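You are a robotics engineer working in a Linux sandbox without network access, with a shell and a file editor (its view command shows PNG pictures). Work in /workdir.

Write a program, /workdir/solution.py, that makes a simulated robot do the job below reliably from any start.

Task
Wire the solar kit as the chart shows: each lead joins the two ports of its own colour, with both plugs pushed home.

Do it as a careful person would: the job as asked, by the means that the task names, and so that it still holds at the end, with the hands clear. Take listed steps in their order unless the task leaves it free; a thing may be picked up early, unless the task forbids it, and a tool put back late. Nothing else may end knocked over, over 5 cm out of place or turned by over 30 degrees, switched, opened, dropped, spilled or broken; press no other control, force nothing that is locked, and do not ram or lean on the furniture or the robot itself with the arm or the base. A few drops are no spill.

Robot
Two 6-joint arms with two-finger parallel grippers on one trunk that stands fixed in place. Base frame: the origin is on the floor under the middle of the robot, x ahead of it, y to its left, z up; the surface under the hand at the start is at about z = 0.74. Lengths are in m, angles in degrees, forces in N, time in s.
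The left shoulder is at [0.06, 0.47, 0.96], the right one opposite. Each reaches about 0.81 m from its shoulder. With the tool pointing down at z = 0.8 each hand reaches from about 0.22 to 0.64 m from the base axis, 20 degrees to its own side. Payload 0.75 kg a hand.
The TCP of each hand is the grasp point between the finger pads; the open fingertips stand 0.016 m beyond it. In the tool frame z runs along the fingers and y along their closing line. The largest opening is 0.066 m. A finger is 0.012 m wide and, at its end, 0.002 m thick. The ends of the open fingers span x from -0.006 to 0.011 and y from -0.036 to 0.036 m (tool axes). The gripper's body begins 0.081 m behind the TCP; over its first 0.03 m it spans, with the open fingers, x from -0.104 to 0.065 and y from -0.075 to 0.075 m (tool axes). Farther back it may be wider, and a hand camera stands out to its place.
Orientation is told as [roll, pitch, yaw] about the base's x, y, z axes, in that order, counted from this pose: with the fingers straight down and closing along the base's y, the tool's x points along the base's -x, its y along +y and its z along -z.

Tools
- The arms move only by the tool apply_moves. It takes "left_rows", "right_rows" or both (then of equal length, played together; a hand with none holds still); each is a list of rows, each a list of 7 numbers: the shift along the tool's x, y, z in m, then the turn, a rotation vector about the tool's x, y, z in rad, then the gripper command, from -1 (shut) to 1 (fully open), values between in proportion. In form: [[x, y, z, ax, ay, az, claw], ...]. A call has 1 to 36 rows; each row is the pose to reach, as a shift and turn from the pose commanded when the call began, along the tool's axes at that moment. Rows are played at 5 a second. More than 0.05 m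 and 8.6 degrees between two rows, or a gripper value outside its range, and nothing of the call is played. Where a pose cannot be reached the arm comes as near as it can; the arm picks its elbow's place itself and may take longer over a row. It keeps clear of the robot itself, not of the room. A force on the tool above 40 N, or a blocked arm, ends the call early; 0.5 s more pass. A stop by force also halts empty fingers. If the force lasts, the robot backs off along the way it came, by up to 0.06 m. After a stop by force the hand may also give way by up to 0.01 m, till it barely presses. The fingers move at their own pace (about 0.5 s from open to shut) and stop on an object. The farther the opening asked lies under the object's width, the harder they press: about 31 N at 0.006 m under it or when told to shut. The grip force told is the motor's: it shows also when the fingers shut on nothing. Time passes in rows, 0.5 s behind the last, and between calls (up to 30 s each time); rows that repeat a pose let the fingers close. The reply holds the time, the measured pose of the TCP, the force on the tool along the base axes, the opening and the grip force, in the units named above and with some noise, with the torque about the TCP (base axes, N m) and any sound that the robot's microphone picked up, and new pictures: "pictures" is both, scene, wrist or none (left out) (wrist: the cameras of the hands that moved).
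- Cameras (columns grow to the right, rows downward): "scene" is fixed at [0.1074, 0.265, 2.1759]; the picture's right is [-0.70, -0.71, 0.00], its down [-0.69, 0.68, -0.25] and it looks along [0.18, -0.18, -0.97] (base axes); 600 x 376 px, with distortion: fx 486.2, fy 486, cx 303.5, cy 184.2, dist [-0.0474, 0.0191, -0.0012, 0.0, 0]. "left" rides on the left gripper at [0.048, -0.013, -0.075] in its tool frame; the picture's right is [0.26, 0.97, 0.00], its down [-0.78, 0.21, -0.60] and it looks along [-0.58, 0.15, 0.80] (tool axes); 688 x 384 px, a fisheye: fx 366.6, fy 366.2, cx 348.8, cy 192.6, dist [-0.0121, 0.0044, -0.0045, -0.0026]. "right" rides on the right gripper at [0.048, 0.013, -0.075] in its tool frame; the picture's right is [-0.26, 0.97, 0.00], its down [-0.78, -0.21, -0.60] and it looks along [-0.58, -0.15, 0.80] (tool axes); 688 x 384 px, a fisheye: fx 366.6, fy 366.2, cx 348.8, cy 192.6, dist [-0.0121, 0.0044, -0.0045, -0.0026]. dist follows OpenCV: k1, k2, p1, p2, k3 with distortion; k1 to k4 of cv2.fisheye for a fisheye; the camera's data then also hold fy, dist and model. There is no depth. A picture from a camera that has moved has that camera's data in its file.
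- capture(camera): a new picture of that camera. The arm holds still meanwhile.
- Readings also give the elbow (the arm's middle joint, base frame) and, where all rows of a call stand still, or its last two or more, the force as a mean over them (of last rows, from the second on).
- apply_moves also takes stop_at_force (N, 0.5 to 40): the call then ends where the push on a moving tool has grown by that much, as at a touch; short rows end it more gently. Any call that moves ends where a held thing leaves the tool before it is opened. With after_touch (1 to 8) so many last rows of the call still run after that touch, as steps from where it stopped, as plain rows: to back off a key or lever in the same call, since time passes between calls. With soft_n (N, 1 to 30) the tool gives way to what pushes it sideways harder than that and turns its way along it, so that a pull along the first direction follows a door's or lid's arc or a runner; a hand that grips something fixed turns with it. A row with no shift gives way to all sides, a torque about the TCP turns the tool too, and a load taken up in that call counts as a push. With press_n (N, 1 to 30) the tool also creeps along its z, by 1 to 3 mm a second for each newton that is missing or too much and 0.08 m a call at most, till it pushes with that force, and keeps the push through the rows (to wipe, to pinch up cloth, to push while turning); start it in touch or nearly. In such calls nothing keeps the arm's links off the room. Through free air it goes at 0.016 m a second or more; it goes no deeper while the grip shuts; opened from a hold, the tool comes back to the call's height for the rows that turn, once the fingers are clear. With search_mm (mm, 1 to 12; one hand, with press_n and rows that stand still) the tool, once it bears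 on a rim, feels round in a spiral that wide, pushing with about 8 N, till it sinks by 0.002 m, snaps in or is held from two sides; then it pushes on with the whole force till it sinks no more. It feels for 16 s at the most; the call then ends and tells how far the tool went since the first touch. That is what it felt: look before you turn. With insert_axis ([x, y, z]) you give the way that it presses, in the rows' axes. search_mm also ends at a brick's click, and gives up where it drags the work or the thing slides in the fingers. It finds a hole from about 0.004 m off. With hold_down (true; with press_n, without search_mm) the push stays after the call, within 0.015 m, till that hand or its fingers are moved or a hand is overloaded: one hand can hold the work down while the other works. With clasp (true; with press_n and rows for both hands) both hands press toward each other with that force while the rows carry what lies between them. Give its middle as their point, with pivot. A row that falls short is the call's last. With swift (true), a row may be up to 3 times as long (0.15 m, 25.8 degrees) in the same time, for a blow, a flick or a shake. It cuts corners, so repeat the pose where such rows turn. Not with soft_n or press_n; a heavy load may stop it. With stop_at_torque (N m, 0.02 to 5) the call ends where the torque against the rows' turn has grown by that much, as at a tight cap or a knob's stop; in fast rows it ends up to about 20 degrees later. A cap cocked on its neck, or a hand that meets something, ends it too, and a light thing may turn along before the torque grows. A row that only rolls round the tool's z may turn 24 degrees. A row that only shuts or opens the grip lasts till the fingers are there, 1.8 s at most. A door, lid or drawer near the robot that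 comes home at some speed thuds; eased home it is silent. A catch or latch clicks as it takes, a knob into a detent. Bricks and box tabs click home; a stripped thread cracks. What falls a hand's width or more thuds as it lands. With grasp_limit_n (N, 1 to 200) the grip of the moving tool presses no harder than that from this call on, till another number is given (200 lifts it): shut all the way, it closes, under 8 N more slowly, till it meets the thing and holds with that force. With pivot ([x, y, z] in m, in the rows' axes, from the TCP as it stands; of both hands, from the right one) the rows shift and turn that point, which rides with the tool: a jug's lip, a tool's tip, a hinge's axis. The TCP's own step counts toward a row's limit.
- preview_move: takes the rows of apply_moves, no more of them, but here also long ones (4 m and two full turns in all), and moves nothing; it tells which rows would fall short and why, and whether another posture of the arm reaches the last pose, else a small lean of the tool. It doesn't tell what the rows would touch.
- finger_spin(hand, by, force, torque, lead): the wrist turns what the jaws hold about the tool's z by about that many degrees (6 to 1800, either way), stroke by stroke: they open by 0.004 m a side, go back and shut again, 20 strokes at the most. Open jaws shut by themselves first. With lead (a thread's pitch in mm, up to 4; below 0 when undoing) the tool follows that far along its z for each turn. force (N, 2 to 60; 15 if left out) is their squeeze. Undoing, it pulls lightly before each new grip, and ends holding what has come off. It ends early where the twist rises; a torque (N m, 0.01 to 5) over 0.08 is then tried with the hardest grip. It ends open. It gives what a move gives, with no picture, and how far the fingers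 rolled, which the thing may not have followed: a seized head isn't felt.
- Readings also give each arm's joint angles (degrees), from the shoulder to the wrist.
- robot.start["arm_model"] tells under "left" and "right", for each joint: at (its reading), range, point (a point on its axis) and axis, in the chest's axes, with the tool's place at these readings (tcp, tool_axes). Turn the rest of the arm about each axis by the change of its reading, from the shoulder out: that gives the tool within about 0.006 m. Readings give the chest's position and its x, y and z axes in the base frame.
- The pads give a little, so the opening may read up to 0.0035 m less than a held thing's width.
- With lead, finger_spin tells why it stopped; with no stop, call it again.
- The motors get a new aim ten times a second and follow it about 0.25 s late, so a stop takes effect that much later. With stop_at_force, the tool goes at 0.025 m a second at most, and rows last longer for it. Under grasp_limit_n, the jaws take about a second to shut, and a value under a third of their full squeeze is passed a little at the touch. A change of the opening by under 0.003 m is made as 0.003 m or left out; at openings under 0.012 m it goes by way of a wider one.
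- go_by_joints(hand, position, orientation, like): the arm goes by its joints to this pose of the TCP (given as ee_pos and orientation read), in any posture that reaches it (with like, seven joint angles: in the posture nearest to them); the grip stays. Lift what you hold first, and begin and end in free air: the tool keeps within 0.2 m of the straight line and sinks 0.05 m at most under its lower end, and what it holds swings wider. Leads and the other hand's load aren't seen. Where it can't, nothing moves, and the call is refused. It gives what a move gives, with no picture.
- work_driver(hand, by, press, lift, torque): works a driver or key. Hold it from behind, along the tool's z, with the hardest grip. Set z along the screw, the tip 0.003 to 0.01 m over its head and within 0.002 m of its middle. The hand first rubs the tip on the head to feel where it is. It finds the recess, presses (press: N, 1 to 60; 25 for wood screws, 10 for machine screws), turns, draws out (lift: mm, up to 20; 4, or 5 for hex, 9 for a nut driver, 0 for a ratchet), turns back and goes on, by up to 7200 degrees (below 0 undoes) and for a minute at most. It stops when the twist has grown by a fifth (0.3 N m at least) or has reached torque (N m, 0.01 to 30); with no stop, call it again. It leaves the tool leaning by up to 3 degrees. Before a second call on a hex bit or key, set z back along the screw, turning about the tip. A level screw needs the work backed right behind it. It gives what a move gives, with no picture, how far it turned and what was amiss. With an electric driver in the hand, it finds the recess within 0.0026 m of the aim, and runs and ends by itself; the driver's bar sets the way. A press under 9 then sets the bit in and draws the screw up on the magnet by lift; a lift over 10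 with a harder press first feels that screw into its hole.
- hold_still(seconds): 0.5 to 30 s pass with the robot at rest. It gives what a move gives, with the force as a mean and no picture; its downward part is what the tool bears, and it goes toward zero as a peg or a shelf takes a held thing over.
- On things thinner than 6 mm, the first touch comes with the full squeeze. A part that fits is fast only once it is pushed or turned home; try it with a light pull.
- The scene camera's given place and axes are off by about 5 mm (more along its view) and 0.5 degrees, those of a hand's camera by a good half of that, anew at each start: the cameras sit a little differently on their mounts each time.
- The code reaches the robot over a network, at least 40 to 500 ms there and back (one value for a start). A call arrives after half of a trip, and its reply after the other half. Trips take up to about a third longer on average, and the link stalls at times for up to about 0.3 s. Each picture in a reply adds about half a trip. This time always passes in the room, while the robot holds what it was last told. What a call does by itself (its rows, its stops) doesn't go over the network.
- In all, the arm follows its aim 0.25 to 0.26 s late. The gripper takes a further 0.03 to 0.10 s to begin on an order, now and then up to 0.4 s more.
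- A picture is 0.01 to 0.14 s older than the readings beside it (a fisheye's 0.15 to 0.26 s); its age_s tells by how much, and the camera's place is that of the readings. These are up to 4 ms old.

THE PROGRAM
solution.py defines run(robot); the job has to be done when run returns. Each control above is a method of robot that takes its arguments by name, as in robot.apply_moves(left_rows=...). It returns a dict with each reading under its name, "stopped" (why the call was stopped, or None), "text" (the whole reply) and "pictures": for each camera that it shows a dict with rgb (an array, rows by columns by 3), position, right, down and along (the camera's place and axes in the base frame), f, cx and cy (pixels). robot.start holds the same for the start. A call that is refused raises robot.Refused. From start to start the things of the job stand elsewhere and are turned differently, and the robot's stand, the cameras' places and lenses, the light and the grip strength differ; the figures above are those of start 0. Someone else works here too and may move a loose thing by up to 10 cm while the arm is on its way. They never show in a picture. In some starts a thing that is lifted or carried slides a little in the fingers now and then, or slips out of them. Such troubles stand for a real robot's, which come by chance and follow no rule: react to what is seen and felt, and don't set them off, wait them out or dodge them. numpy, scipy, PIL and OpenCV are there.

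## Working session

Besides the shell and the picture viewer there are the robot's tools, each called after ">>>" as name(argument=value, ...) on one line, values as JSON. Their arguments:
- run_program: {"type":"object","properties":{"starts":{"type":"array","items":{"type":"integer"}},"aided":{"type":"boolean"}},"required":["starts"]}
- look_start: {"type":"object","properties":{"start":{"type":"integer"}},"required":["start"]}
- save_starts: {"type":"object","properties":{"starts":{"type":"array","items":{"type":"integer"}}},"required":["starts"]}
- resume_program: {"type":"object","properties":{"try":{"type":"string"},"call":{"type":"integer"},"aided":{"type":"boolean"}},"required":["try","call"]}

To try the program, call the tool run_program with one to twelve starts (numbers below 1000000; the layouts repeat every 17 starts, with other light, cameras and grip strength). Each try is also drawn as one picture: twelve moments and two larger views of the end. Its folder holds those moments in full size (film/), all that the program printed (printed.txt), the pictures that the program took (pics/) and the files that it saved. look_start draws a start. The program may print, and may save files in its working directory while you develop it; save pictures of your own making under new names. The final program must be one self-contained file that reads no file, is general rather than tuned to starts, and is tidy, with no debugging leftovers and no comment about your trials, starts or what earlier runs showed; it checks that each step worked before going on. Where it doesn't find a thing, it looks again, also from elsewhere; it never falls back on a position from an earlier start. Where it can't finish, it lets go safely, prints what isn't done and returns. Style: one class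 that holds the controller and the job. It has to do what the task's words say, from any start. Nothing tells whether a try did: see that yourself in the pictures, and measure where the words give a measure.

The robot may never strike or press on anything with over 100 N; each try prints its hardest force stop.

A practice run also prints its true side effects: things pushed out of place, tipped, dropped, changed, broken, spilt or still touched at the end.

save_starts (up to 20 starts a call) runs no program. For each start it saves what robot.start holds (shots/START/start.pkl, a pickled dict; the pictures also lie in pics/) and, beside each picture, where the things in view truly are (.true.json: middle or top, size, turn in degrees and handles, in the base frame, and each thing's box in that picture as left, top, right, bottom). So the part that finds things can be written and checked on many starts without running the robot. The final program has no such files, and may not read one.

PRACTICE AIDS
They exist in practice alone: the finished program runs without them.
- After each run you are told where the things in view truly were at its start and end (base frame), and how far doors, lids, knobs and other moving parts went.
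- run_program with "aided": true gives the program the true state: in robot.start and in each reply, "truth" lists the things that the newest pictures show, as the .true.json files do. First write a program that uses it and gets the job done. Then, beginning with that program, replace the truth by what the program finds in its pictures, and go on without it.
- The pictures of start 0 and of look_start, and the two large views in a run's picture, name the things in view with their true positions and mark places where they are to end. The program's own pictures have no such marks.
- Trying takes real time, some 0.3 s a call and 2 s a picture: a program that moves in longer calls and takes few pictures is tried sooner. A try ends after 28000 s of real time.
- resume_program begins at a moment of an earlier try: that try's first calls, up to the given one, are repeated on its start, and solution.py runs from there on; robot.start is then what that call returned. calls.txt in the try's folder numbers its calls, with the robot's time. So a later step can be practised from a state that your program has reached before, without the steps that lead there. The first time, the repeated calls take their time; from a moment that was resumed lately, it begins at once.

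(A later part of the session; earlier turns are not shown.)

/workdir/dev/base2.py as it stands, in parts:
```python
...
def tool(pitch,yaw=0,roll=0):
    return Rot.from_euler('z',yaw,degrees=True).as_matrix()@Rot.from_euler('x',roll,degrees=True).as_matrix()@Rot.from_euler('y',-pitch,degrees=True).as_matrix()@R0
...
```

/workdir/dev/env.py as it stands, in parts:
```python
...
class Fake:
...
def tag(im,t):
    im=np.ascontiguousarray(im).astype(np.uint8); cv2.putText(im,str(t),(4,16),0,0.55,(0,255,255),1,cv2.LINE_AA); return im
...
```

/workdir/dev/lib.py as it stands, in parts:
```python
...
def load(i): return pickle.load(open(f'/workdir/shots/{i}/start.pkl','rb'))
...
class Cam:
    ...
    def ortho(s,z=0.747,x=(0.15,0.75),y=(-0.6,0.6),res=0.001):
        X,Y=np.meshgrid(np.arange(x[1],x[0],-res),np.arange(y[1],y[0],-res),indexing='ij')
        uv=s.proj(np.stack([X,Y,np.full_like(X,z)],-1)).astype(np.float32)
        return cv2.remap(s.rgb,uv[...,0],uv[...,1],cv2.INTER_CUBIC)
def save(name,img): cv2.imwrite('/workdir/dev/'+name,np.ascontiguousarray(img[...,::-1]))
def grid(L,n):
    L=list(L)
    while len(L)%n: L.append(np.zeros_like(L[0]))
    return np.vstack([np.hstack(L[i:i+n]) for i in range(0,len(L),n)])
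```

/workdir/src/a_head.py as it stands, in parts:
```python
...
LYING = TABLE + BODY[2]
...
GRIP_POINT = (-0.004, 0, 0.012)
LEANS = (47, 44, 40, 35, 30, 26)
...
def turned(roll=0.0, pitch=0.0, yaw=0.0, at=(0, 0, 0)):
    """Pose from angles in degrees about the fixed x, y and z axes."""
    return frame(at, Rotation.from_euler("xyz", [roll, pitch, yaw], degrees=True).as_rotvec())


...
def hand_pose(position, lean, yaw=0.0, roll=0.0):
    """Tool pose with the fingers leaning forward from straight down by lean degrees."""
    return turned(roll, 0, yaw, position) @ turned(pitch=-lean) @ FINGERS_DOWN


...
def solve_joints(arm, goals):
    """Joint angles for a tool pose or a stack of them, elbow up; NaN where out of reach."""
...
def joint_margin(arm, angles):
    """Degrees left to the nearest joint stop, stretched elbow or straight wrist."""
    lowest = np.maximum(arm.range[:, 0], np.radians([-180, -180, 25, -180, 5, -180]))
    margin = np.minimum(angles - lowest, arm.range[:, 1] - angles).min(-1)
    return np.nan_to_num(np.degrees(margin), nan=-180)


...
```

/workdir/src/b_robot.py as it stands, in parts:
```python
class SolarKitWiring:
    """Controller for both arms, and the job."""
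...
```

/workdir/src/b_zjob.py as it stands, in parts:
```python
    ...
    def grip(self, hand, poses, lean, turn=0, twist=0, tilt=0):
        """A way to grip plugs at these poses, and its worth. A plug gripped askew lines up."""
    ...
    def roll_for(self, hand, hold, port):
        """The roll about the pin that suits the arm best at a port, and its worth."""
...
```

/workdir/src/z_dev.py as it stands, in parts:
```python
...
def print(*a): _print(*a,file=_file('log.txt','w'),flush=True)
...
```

View /workdir/start0/pics/000_scene.png

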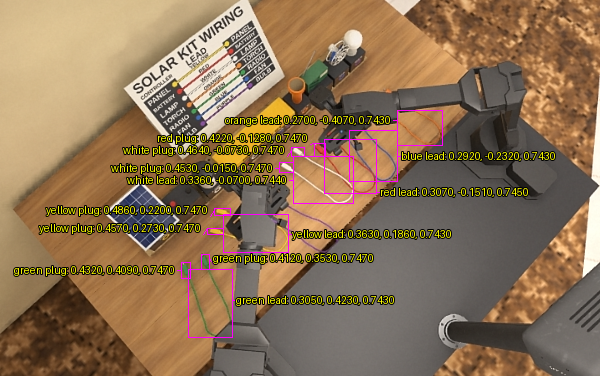

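```bash
cd /workdir && cat dev/lib.py; cat dev/scenes.py; cat dev/scans.py; cat dev/show.sh dev/brief.sh; cat dev/attempts.py; cat dev/dry.py
```

```text
import pickle, json, numpy as np, cv2, os
def load(i): return pickle.load(open(f'/workdir/shots/{i}/start.pkl','rb'))
def loadpic(path):
    p=json.load(open(path.replace('.png','.json')))
    p['rgb']=cv2.imread(path)[...,::-1].copy()
    return p
class Cam:
    def __init__(s,p):
        s.p=np.array(p['position'],float); R=np.array([p['right'],p['down'],p['along']],float).T
        u,_,vt=np.linalg.svd(R); s.R=u@vt
        s.K=np.array([[p['f'],0,p['cx']],[0,p.get('fy',p['f']),p['cy']],[0,0,1]]); s.d=np.array(p['dist'],float); s.fish=p['model']=='fisheye'; s.rgb=p['rgb']
    def projc(s,c):
        c=np.asarray(c,float)
        if s.fish:
            r=np.hypot(c[...,0],c[...,1])+1e-12; t=np.arctan2(r,c[...,2]); t2=t*t
            k=t*(1+t2*(s.d[0]+t2*(s.d[1]+t2*(s.d[2]+t2*s.d[3]))))/r
            x,y=c[...,0]*k,c[...,1]*k
        else:
            a,b=c[...,0]/c[...,2],c[...,1]/c[...,2]; r2=a*a+b*b; k1,k2,p1,p2,k3=s.d
            k=1+r2*(k1+r2*(k2+r2*k3)); x=a*k+2*p1*a*b+p2*(r2+2*a*a); y=b*k+p1*(r2+2*b*b)+2*p2*a*b
        return np.stack([s.K[0,0]*x+s.K[0,2],s.K[1,1]*y+s.K[1,2]],-1)
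    def proj(s,P): return s.projc((np.asarray(P,float)-s.p)@s.R)
    def rayc(s,uv):
        uv=np.asarray(uv,float); sh=uv.shape[:-1]; q=uv.reshape(-1,1,2)
        if s.fish:
            x=(q[:,0,0]-s.K[0,2])/s.K[0,0]; y=(q[:,0,1]-s.K[1,2])/s.K[1,1]; rd=np.hypot(x,y)+1e-12; t=rd.copy()
            for _ in range(8):
                t2=t*t; t=rd/(1+t2*(s.d[0]+t2*(s.d[1]+t2*(s.d[2]+t2*s.d[3]))))
            v=np.stack([x/rd*np.sin(t),y/rd*np.sin(t),np.cos(t)],-1)
        else:
            n=cv2.undistortPoints(q,s.K,s.d)[:,0]; v=np.c_[n,np.ones(len(n))]; v/=np.linalg.norm(v,axis=1)[:,None]
        return v.reshape(sh+(3,))
    def ray(s,uv): return s.rayc(uv)@s.R.T
    def onz(s,uv,z):
        r=s.ray(uv); return s.p+r*((z-s.p[2])/r[...,2])[...,None]
    def ortho(s,z=0.747,x=(0.15,0.75),y=(-0.6,0.6),res=0.001):
        X,Y=np.meshgrid(np.arange(x[1],x[0],-res),np.arange(y[1],y[0],-res),indexing='ij')
        uv=s.proj(np.stack([X,Y,np.full_like(X,z)],-1)).astype(np.float32)
        return cv2.remap(s.rgb,uv[...,0],uv[...,1],cv2.INTER_CUBIC)
def save(name,img): cv2.imwrite('/workdir/dev/'+name,np.ascontiguousarray(img[...,::-1]))
def grid(L,n):
    L=list(L)
    while len(L)%n: L.append(np.zeros_like(L[0]))
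    return np.vstack([np.hstack(L[i:i+n]) for i in range(0,len(L),n)])
# scenes.py RUN n1 n2 ... : ortho scene pictures nearest to these calls
exec(open('/workdir/dev/env.py').read())
R=Run(sys.argv[1]); S=R.scenes(); L=[]
for a in sys.argv[2:]:
    n=min(S,key=lambda s:abs(s-int(a))); L.append(tag(Cam(R.pic(n)).ortho(x=(0.17,0.58),y=(-0.56,0.56),res=0.0015),n))
save('o.png',grid(L,2))
exec(open('/workdir/dev/env.py').read())
bad=[];good=0;miss=0;T0=time.time();N=0
for name in sys.argv[1:]:
    R=Run(name)
    for n,d in R.V.items():
        if d['caller']!='scan': continue
        v=R.view(n); T=[t for t in R.pic(n)['truth'] if t['name'].endswith('plug')]; N+=1
        P=find_plugs(v,d['face'][0,3],[Record(colour=c,pose=p) for c,p in d['seated']])
        for p in P:
            same=[t for t in T if t['name']==p.colour+' plug']
            near=[t for t in same if np.linalg.norm(t['centre']-p.pose[:3,3])<0.014]
            ok=near and abs((near[0]['yaw']+90-heading(p.pose)+180)%360-180)<15
            if ok or (len(same)<2 and not near and p.score>0.8): good+=1
            else: bad.append(draw(v,p,170,'%s:%d %s'%(name[-2:],n,'?' if len(same)<2 and not near else 'BAD'),0.04))
        for t in T:
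            c=np.array(t['centre']); pose=turned(yaw=t['yaw']+90,at=c)
            if c[2]<0.765 and np.linalg.norm(c-v.pose[:3,3])<1.4*(v.pose[2,3]-TABLE) and not np.isnan(labels_at(v,carried(pose,[(x,y,0) for x in(-0.025,0,0.02) for y in(-0.01,0.01)]))).any():
                if not any(t['name']==p.colour+' plug' and np.linalg.norm(c-p.pose[:3,3])<0.014 for p in P): miss+=1; bad.append(draw(v,Record(pose=pose,score=0),170,'%s:%d MISS'%(name[-2:],n),0.04))
print('good',good,'missed',miss,'other',len(bad)-miss,'s/scan',(time.time()-T0)/N)
if bad: save('o.png',grid(bad[::1+len(bad)//55],9))
#!/bin/sh
# show.sh RUN FROM TO
awk -v a=$2 -v b=$3 '{n=$1+0; if ($1 ~ /^[0-9]+$/) c=n; if (c>=a && c<=b) print}' /workdir/runs/$1/log.txt | grep -v '^  File\|^    \S\|~~~' | sed -E "s/push ([0-9.]+\([^)]*\) )+([0-9.-]+\([^)]*\) F7)/push \2/; s/'stopped in row [0-9]+ \((left|right) hand\): force/STOP/g; s/'heard: //g; s/  +/ /g" | cut -c1-330
#!/bin/sh
# brief.sh RUN FROM TO : one line per step, pushes shortened
/workdir/dev/show.sh $1 ${2:-0} ${3:-9999} | grep -v "fit check\|set_fingers.*op [12][0-9].[0-9] $\|fit pick\|ADVANCE\| scan \|DRAW F-12:[^ ]*$" | sed -E 's/true\[[^]]*\] yaw[^ ]* //; s/ askew.*worth/ w/; s/ roll .*//; s/fit measure_hold [a-z]*/hold/; s/push ([^ ]*) .* (F[1-9][0-9]*:[^ ]*( 40 N .\])?) F0.*/push \1 \2/' | cut -c1-150
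exec(open('/workdir/dev/env.py').read())
import re
TY={'yellow':(385,108.3),'red':(277,72.3),'white':(184.6,36),'orange':(0,-174.7),'green':(-36.2,-254.6)}
for name in sys.argv[1:]:
    R=Run(name); lines=open(R.dir+'/log.txt').read().split('\n'); port=None; last=None
    F={f.n:f for f in R.fits(['measure_hold'])}
    for l in lines:
        m=re.match(r' *(\d+) +\d+ INSERT (\w+) (\w+) (-?\d+)',l)
        if m: hand,colour,port=m[2],m[3],int(m[4])
        m=re.match(r' *(\d+) +fit measure_hold',l)
        if m: last=int(m[1])
        m=re.match(r' *(\d+) +\d+ +push (\d.*)',l)
        if m and colour in TY:
            f=F[last]; d=R.V[last]; T=[t for t in R.pic(last)['truth'] if t['name']==colour+' plug']
            if not T: continue
            t=min(T,key=lambda t:np.linalg.norm(t['centre']-f.pose[:3,3])); face=d['face']
            est=carried(face,(0,port/1000,0)); true=np.array([0.534,min(TY[colour],key=lambda y:abs(y-port))/1000,0.782])
            e=((t['centre']-f.pose[:3,3])-(true-est))*1000
            pitch=np.degrees(np.arcsin(f.pose[2,0])); dp=(t['tilt']-90)-pitch; dy=(t['yaw']-heading(f.pose))%180-90+heading(face)
            tr=re.findall(r'(F\d+:)?(-?[\d.]+)\((-?[\d.]+),(-?[\d.]+)\)',m[2]); first=[x for x in tr if not x[0]][-1]; end=[x for x in tr if x[0] and x[0]!='F0:'][-1]
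            tip=e[1:]+25*np.radians([dy,dp]); lean=lean_of(inverse(f.pose)@d['tool'])
            print('%s %4d %s %s %4d lean %2.0f e%s dpitch %+3.0f dyaw %+3.0f | true tip at contact (%4.1f,%4.1f) end %s%5.1f (%4.1f,%4.1f) %s'%(name[-2:],last,hand[0],colour[:3],port,lean,np.array2string(e,precision=1,formatter={'float':'{:4.1f}'.format}),dp,dy,*(tip+np.array(first[2:],float)),end[0],float(end[1])-e[0],*(tip+np.array(end[2:],float)),'SNAP' if 'snap' in l else ''))
# kinematic dry run with stubbed vision: python dev/dry.py START...
exec(open('/workdir/dev/env.py').read())
import traceback
PORTS=[('yellow',385),('red',277),('white',185),('yellow',108),('red',72),('white',36),('orange',0),('green',-36),('blue',-72),('purple',-108),('orange',-175),('green',-255),('blue',-337),('purple',-412)]
class Refused(Exception): pass
class Dry:
    Refused=Refused
    def __init__(s,i):
        s.start=load(i); s.rng=r=np.random.default_rng(i); chest=np.array(s.start['chest position'])
        s.arm={h:read_arm(s.start['arm_model'][h],chest) for h in HANDS}
        s.q={h:np.radians(s.start[h+'_joint angles'])[JOINTS] for h in HANDS}; s.pose={h:tool_at(s.arm[h],s.q[h]) for h in HANDS}
        s.open={h:0.066 for h in HANDS}; s.t=0; s.n=0; s.pics=0; s.held={}; s.plugs=[]; s.notes=[]
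        s.face=turned(yaw=r.uniform(-1.5,1.5),at=(r.uniform(0.525,0.555),0,0.782)); s.mid=r.uniform(-0.025,0.025)
        s.ports=[Record(colour=c,along=y/1000+s.mid) for c,y in PORTS]
        for c,y in zip(('green','yellow','purple','white','red','blue','orange'),np.linspace(0.39,-0.39,7)):
            base=turned(yaw=r.uniform(-28,28),at=(r.uniform(0.38,0.48),y+r.uniform(-0.05,0.05),LYING))
            a,b=[Record(colour=c,pose=shifted(base,y=d),seated=False) for d in (0.03,-0.03)]; a.mate=b; b.mate=a; s.plugs+=[a,b]
    def reply(s,text='',stopped=None):
        r=dict(t=s.t,text=text,stopped=stopped)
        for h in HANDS:
            q=np.zeros(7); q[JOINTS]=np.degrees(s.q[h]); p=s.pose[h]
            r.update({h+'_joint angles':q,h+'_ee_pos':p[:3,3],h+'_orientation':Rotation.from_matrix((p@FINGERS_DOWN)[:3,:3]).as_euler('xyz',degrees=True),h+'_force':np.zeros(3),h+'_opening':s.open[h]})
        return r
    def apply_moves(s,**k):
        text=''; s.n+=1
        for h in HANDS:
            rows=k.get(h+'_rows')
            if not rows: continue
            assert len(rows)<=36; P=[s.pose[h]]+[s.pose[h]@frame(r[:3],r[3:6]) for r in rows]
            for a,b in zip(P,P[1:]):
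                g=gap(b,a)
                if np.linalg.norm(g[:3])>0.05 or np.linalg.norm(g[3:])>np.radians(8.6): raise Refused('step too long')
            Q=solve_joints(s.arm[h],np.array(P)); bad=np.isnan(Q).any(1)|(Q<s.arm[h].range[:,0]).any(1)|(Q>s.arm[h].range[:,1]).any(1)
            if bad.any(): s.notes.append('%d rows unreachable %s %s'%(bad.sum(),h,np.round(P[bad.argmax()][:3,3],3)))
            if np.nan_to_num(np.abs(np.diff(Q,axis=0))).max()>0.6: s.notes.append('joint jump %s %s %s'%(h,np.round(P[-1][:3,3],3),[f.name for f in traceback.extract_stack()[-7:-2]]))
            s.pose[h]=P[-1]; s.q[h]=Q[-1] if not bad[-1] else s.q[h]; want=(rows[-1][6]+1)/2*0.066
            if want<0.01 and h not in s.held:
                p=min(s.plugs,key=lambda p:distance(p.pose,s.pose[h]))
                if distance(p.pose,s.pose[h])<0.03: s.held[h]=(p,inverse(s.pose[h])@p.pose)
            if want>0.016 and h in s.held:
                p,_=s.held.pop(h)
                if not p.seated:
                    d=p.mate.pose[:3,3]-p.pose[:3,3]; p.pose=turned(yaw=heading(p.pose)-np.clip(d[1]*90,-35,35)*s.rng.uniform(0.5,1.2),at=(*p.pose[:2,3],LYING))
            s.open[h]=0.0129 if h in s.held else want
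            if h in s.held:
                p,rel=s.held[h]
                for T in P:
                    p.pose=T@rel; d=p.mate.pose[:3,3]-p.pose[:3,3]; L=np.linalg.norm(d)
                    if L>0.40:
                        if p.mate.seated: s.notes.append('CORD TAUT %s %.3f'%(p.colour,L))
                        else: p.mate.pose=turned(yaw=np.clip(np.degrees(np.arctan2(d[1],d[0])),-80,80)+s.rng.uniform(-10,10),at=(*(p.pose[:2,3]+d[:2]*0.40/L),LYING))
        s.t+=0.5+0.2*len(rows or k['left_rows'])+0.4
        return s.reply(text)
def patch(w,D):
    def look(hand,at_ports=False):
        D.pics+=1; return Record(hand=hand,tool=D.pose[hand])
    def survey(): 
        w.face=D.face; w.ports=[Record(colour=p.colour,along=p.along,index=i,seen=3,roll=0,grip=None,home=False) for i,p in enumerate(D.ports)]; w.middle=D.mid; D.pics+=14; D.t+=33
    def push(hand,port,aim,patience):
        p=D.held[hand][0]; w.press(hand,port,0,aim,20); w.press(hand,port,0,aim,0); p.seated=True; D.t+=8; return True
    def find_plugs(view,front,seated):
        c=carried(view.tool,(-0.07,0,0.17))
        return [Record(colour=p.colour,pose=p.pose.copy(),score=1.0,crowding=0.0,eye=view.tool[:3,3]) for p in D.plugs if not p.seated and np.linalg.norm(p.pose[:3,3]-c)<0.17]
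    def fit_plug(view,colour,guess,doubt):
        p=min((p for p in D.plugs if p.colour==colour),key=lambda p:distance(p.pose,guess))
        return Record(colour=colour,pose=p.pose.copy(),score=float(distance(p.pose,guess)<0.008))
    w.look=look; w.survey_kit=survey; w.push=push
    globals().update(find_rings=lambda v,f:[],find_plugs=find_plugs,fit_plug=fit_plug,labels_at=lambda v,p:-np.ones(p.shape[:-1]))
    for name in ('pick','lay_down','tow','insert'):
        def wrap(f=getattr(w,name),name=name):
            def g(*a,**k):
                if name=='pick': D.story.append('%s%s(%.0f,%.0f,%.0f)L%.0f'%(a[1].hand[0].upper(),a[0].colour[:3],*(a[0].pose[:2,3]*100),heading(a[0].pose),lean_of(a[1].hold)))
                elif name=='lay_down': D.story.append('lay(%.0f,%.0f,%.0f)'%(*(a[1][:2,3]*100),heading(a[1])))
                r=f(*a,**k)
                if name=='tow': D.story.append('tow%.0f'%(w.held_pose(a[0])[1,3]*100))
                if name=='insert': D.story.append('>%.0f;'%(a[1].along*100))
                return r
            return g
        setattr(w,name,wrap())
if __name__=='__main__':
  for i in map(int,[a for a in sys.argv[1:] if a!='-v']):
    D=Dry(i); D.story=[]; w=SolarKitWiring(D); patch(w,D); t=time.process_time()
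    try: w.run()
    except Exception: traceback.print_exc()
    print('start',i,'mid %.0f'%(D.mid*1000),'seated',sum(p.seated for p in D.plugs),'picks',sum(s[0] in 'LR' for s in D.story),'t %.0f calls %d pics %d cpu %.0f'%(D.t,D.n,D.pics,time.process_time()-t),D.notes[:6])
    if '-v' in sys.argv: print(' '.join(D.story))
```

```bash
cd /workdir && cat > dev/t.py <<'E'
exec(open('/workdir/dev/env.py').read())
L=[]
for i in (0,1,2,4,5,6):
    s=load(i); L.append(tag(Cam(s['pictures']['scene']).ortho(x=(0.12,0.62),y=(-0.7,0.7),res=0.0017),i))
save('o.png',grid(L,2))
E
python dev/t.py
```

```text
(no output)
```

View /workdir/dev/o.png

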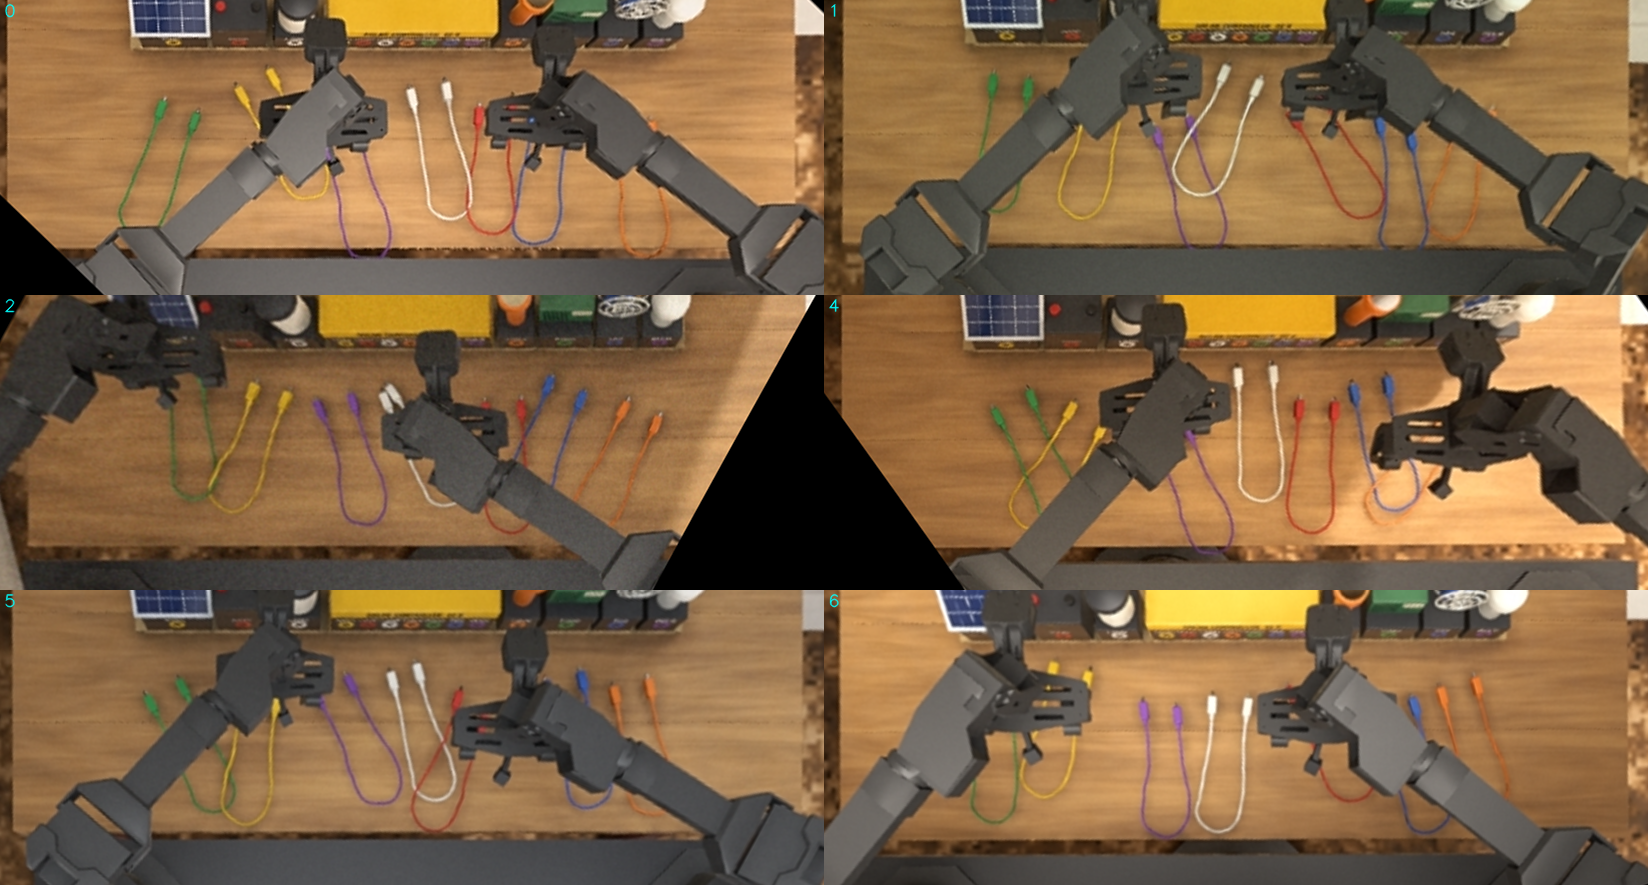

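```bash
cd /workdir && cat > dev/t.py <<'E'
exec(open('/workdir/dev/env.py').read())
w=SolarKitWiring(Fake(0)); arm=w.arm['left']
print(np.degrees(arm.range).round(),arm.points.round(3),arm.tool[:3,3])
for yaw in (-90,-60,-120,90):
  print('yaw',yaw)
  for x in (0.21,0.25,0.30):
    row=[]
    for y in np.arange(0.6,-0.31,-0.05):
        leans=np.arange(-30,61,5)
        m=np.array([min(joint_margin(arm,solve_joints(arm,hand_pose((x,y,z),l,yaw))) for z in (0.755,0.8)) for l in leans])
        ok=leans[m>3]
        row.append('%4.2f:%s'%(y,'%d..%d'%(ok.min(),ok.max()) if len(ok) else '-'))
    print(x,' '.join(row))
print('high')
for x in (0.25,0.30,0.36):
    row=[]
    for y in np.arange(0.6,-0.31,-0.05):
        leans=np.arange(-30,91,5)
        m=np.array([joint_margin(arm,solve_joints(arm,hand_pose((x,y,1.03),l,-90))) for l in leans])
        ok=leans[m>3]
        row.append('%4.2f:%s'%(y,'%d..%d'%(ok.min(),ok.max()) if len(ok) else '-'))
    print(x,' '.join(row))
print('direct grips')
w.face=turned(at=(0.534,0,0.782))
PORTS=[('yellow',385),('red',277),('white',185),('yellow',108),('red',72),('white',36),('orange',0),('green',-36),('blue',-72),('purple',-108)]
for c,y in PORTS:
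    print(c,y,[(l,int(w.roll_for('left',hand_pose(GRIP_POINT,l-2),Record(along=y/1000,roll=0))[0])) for l in LEANS if w.roll_for('left',hand_pose(GRIP_POINT,l-2),Record(along=y/1000,roll=0))[1]>-99])
for x in (0.38,0.43,0.48):
  for yaw in (-30,-15,0,15,30):
    ys=np.arange(-0.3,0.66,0.01); P=np.array([turned(yaw=yaw,at=(x,y,LYING)) for y in ys]); out=[]
    for l in (44,35,26):
        ok=np.isfinite(w.grip('left',P,l).worth); e=np.flatnonzero(np.diff(np.r_[0,ok,0])); out.append('L%d %s'%(l,' '.join('%.2f..%.2f'%(ys[a],ys[b-1]) for a,b in zip(e[::2],e[1::2]))))
    print(x,yaw,' | '.join(out))
E
python dev/t.py
```

```text
[[-175.  175.]
 [-104.   70.]
 [   2.  178.]
 [-175.  175.]
 [-105.  126.]
 [-175.  175.]] [[0.06 0.47 0.91]
 [0.06 0.47 0.96]
 [0.12 0.39 1.25]
 [0.25 0.24 1.27]
 [0.31 0.17 1.28]
 [0.31 0.17 1.18]] [0.31 0.17 1.08]
yaw -90
0.21 0.60:-30..55 0.55:-30..45 0.50:-30..35 0.45:-30..25 0.40:-30..20 0.35:-30..40 0.30:-30..60 0.25:-30..30 0.20:-30..35 0.15:-30..40 0.10:-30..50 0.05:-30..55 -0.00:-25..60 -0.05:-10..60 -0.10:0..60 -0.15:15..60 -0.20:35..60 -0.25:- -0.30:-
0.25 0.60:-30..60 0.55:-30..60 0.50:-30..50 0.45:-30..40 0.40:-30..35 0.35:-30..35 0.30:-30..35 0.25:-30..40 0.20:-30..40 0.15:-30..50 0.10:-30..55 0.05:-30..60 -0.00:-25..60 -0.05:-10..60 -0.10:5..60 -0.15:20..60 -0.20:40..60 -0.25:- -0.30:-
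0.3 0.60:-30..60 0.55:-30..60 0.50:-30..60 0.45:-30..60 0.40:-30..50 0.35:-30..45 0.30:-30..45 0.25:-30..50 0.20:-30..55 0.15:-30..60 0.10:-30..60 0.05:-30..60 -0.00:-15..60 -0.05:-5..60 -0.10:10..60 -0.15:30..60 -0.20:- -0.25:- -0.30:-
yaw -60
0.21 0.60:-30..50 0.55:-30..35 0.50:-30..20 0.45:-30..60 0.40:-30..60 0.35:-30..60 0.30:-30..60 0.25:-30..10 0.20:-30..10 0.15:-30..15 0.10:-30..35 0.05:-30..45 -0.00:-25..55 -0.05:-10..60 -0.10:0..60 -0.15:15..60 -0.20:35..60 -0.25:- -0.30:-
0.25 0.60:-30..60 0.55:-30..45 0.50:-30..30 0.45:-30..45 0.40:-30..60 0.35:-30..60 0.30:-30..60 0.25:-30..10 0.20:-30..15 0.15:-30..15 0.10:-30..20 0.05:-30..40 -0.00:-20..50 -0.05:-10..60 -0.10:5..60 -0.15:20..60 -0.20:40..60 -0.25:- -0.30:-
0.3 0.60:-30..60 0.55:-30..55 0.50:-30..45 0.45:-30..35 0.40:-30..30 0.35:-30..30 0.30:-30..30 0.25:-30..35 0.20:-30..35 0.15:-30..35 0.10:-30..20 0.05:-30..25 -0.00:-15..30 -0.05:-5..55 -0.10:10..60 -0.15:25..60 -0.20:50..60 -0.25:- -0.30:-
yaw -120
0.21 0.60:-30..15 0.55:-30..30 0.50:-30..35 0.45:-30..35 0.40:-30..35 0.35:-30..40 0.30:-30..40 0.25:-30..45 0.20:-30..55 0.15:-30..60 0.10:-30..60 0.05:-30..60 -0.00:-30..60 -0.05:-15..60 -0.10:0..60 -0.15:25..60 -0.20:- -0.25:- -0.30:-
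0.25 0.60:-30..35 0.55:-30..50 0.50:-30..55 0.45:-30..55 0.40:-30..55 0.35:-30..55 0.30:-30..55 0.25:-30..60 0.20:-30..60 0.15:-30..60 0.10:-30..60 0.05:-30..60 -0.00:-30..60 -0.05:-15..60 -0.10:5..60 -0.15:35..60 -0.20:- -0.25:- -0.30:-
0.3 0.60:-30..60 0.55:-30..60 0.50:-30..60 0.45:-30..60 0.40:-30..60 0.35:-30..60 0.30:-30..60 0.25:-30..60 0.20:-30..60 0.15:-30..60 0.10:-30..60 0.05:-30..60 -0.00:-25..60 -0.05:-5..60 -0.10:15..60 -0.15:- -0.20:- -0.25:- -0.30:-
yaw 90
0.21 0.60:-30..40 0.55:-30..45 0.50:-30..25 0.45:-30..30 0.40:-30..40 0.35:-30..55 0.30:-30..60 0.25:-30..60 0.20:-30..60 0.15:-30..60 0.10:-30..55 0.05:-30..40 -0.00:-30..25 -0.05:-30..10 -0.10:-30..0 -0.15:-30..-15 -0.20:- -0.25:- -0.30:-
0.25 0.60:-30..35 0.55:-30..35 0.50:-30..40 0.45:-30..45 0.40:-30..60 0.35:-30..60 0.30:-30..60 0.25:-30..60 0.20:-30..60 0.15:-30..60 0.10:-30..50 0.05:-30..35 -0.00:-30..25 -0.05:-30..10 -0.10:-30..-5 -0.15:-30..-20 -0.20:- -0.25:- -0.30:-
0.3 0.60:-30..45 0.55:-30..50 0.50:-30..55 0.45:-30..60 0.40:-30..60 0.35:-30..60 0.30:-30..60 0.25:-30..60 0.20:-30..60 0.15:-30..60 0.10:-30..45 0.05:-30..30 -0.00:-30..15 -0.05:-30..5 -0.10:-30..-10 -0.15:-30..-30 -0.20:- -0.25:- -0.30:-
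high
0.25 0.60:-30..70 0.55:-30..80 0.50:-30..90 0.45:-30..90 0.40:-30..90 0.35:-30..90 0.30:-30..90 0.25:-30..90 0.20:-30..90 0.15:-30..90 0.10:-30..90 0.05:-20..90 -0.00:-5..90 -0.05:10..90 -0.10:20..90 -0.15:35..90 -0.20:50..90 -0.25:65..90 -0.30:-
0.3 0.60:-30..75 0.55:-30..85 0.50:-30..90 0.45:-30..90 0.40:-30..90 0.35:-30..90 0.30:-30..90 0.25:-30..90 0.20:-30..90 0.15:-30..90 0.10:-25..90 0.05:-15..90 -0.00:0..90 -0.05:15..90 -0.10:25..90 -0.15:40..90 -0.20:55..90 -0.25:75..90 -0.30:-
0.36 0.60:-30..75 0.55:-30..90 0.50:-30..90 0.45:-30..90 0.40:-30..90 0.35:-30..90 0.30:-30..90 0.25:-30..90 0.20:-30..90 0.15:-30..90 0.10:-20..90 0.05:-5..90 -0.00:10..90 -0.05:25..90 -0.10:35..90 -0.15:50..90 -0.20:65..90 -0.25:- -0.30:-
direct grips
yellow 385 [(47, 10), (44, 10), (40, 10)]
red 277 [(47, 0), (44, 0), (40, 0)]
white 185 [(47, 0), (44, 0), (40, 0), (35, 30)]
yellow 108 [(47, 0), (44, 0), (40, 0), (35, 0), (30, 0), (26, 0)]
red 72 [(47, 0), (44, 0), (40, 0), (35, 0), (30, 0), (26, 0)]
white 36 [(47, 0), (44, 0), (40, 0), (35, 0), (30, 0), (26, -10)]
orange 0 [(47, -10), (44, -10), (40, -10), (35, -10), (30, -20), (26, -20)]
green -36 [(47, -30), (44, -30), (40, -30), (35, -30), (30, -30), (26, -30)]
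blue -72 [(47, -30), (44, -30), (40, -30), (35, -30), (30, -30)]
purple -108 []
0.38 -30 L44 -0.14..0.20 0.50..0.65 | L35 -0.13..0.24 0.36..0.65 | L26 -0.11..0.19 0.37..0.65
0.38 -15 L44 -0.11..0.27 0.56..0.65 | L35 -0.10..0.33 0.47..0.65 | L26 -0.09..0.30 0.45..0.65
0.38 0 L44 -0.07..0.33 0.62..0.65 | L35 -0.07..0.40 0.54..0.65 | L26 -0.07..0.40 0.54..0.65
0.38 15 L44 -0.04..0.38 | L35 -0.04..0.47 0.61..0.65 | L26 -0.04..0.49 0.64..0.65
0.38 30 L44 0.00..0.44 | L35 -0.01..0.59 | L26 -0.02..0.57
0.43 -30 L44 -0.12..0.20 0.37..0.65 | L35 -0.10..0.18 0.29..0.65 | L26 -0.08..0.21 0.36..0.65
0.43 -15 L44 -0.09..0.29 0.49..0.65 | L35 -0.08..0.33 0.42..0.65 | L26 -0.07..0.28 0.45..0.65
0.43 0 L44 -0.06..0.37 0.57..0.65 | L35 -0.05..0.43 0.51..0.65 | L26 -0.05..0.39 0.55..0.65
0.43 15 L44 -0.02..0.45 0.65..0.65 | L35 -0.02..0.53 0.61..0.65 | L26 -0.02..0.49
0.43 30 L44 0.02..0.58 | L35 0.01..0.65 | L26 0.01..0.58
0.48 -30 L44 -0.09..0.19 0.28..0.65 | L35 -0.08..0.13 0.30..0.65 | L26 -0.05..0.14
0.48 -15 L44 -0.07..0.30 0.43..0.65 | L35 -0.05..0.30 0.38..0.65 | L26 -0.04..0.12
0.48 0 L44 -0.03..0.41 0.53..0.65 | L35 -0.03..0.44 0.50..0.65 | L26 -0.01..0.11
0.48 15 L44 0.01..0.52 0.64..0.65 | L35 0.01..0.56 0.64..0.65 | L26 0.01..0.15
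0.48 30 L44 0.05..0.65 | L35 0.04..0.64 | L26 0.04..0.13
```

```bash
cd /workdir && cat > dev/t1.py <<'E'
exec(open('/workdir/dev/env.py').read())
L=[]
for i in (0,1,2,5):
    s=load(i); L.append(tag(cv2.resize(s['pictures']['scene']['rgb'],None,fx=1.35,fy=1.35,interpolation=cv2.INTER_CUBIC),i)); print(s['pictures']['scene']['position'],s['chest position'])
save('o.png',grid(L,2))
E
python dev/t1.py
```

```text
[0.11 0.27 2.18] [-0.0001, -0.0, 0.96]
[-0.03  0.19  2.16] [-0.0, 0.0001, 0.96]
[ 0.19 -0.2   1.85] [0.0, -0.0001, 0.9601]
[0.04 0.17 2.17] [0.0, 0.0, 0.96]
```

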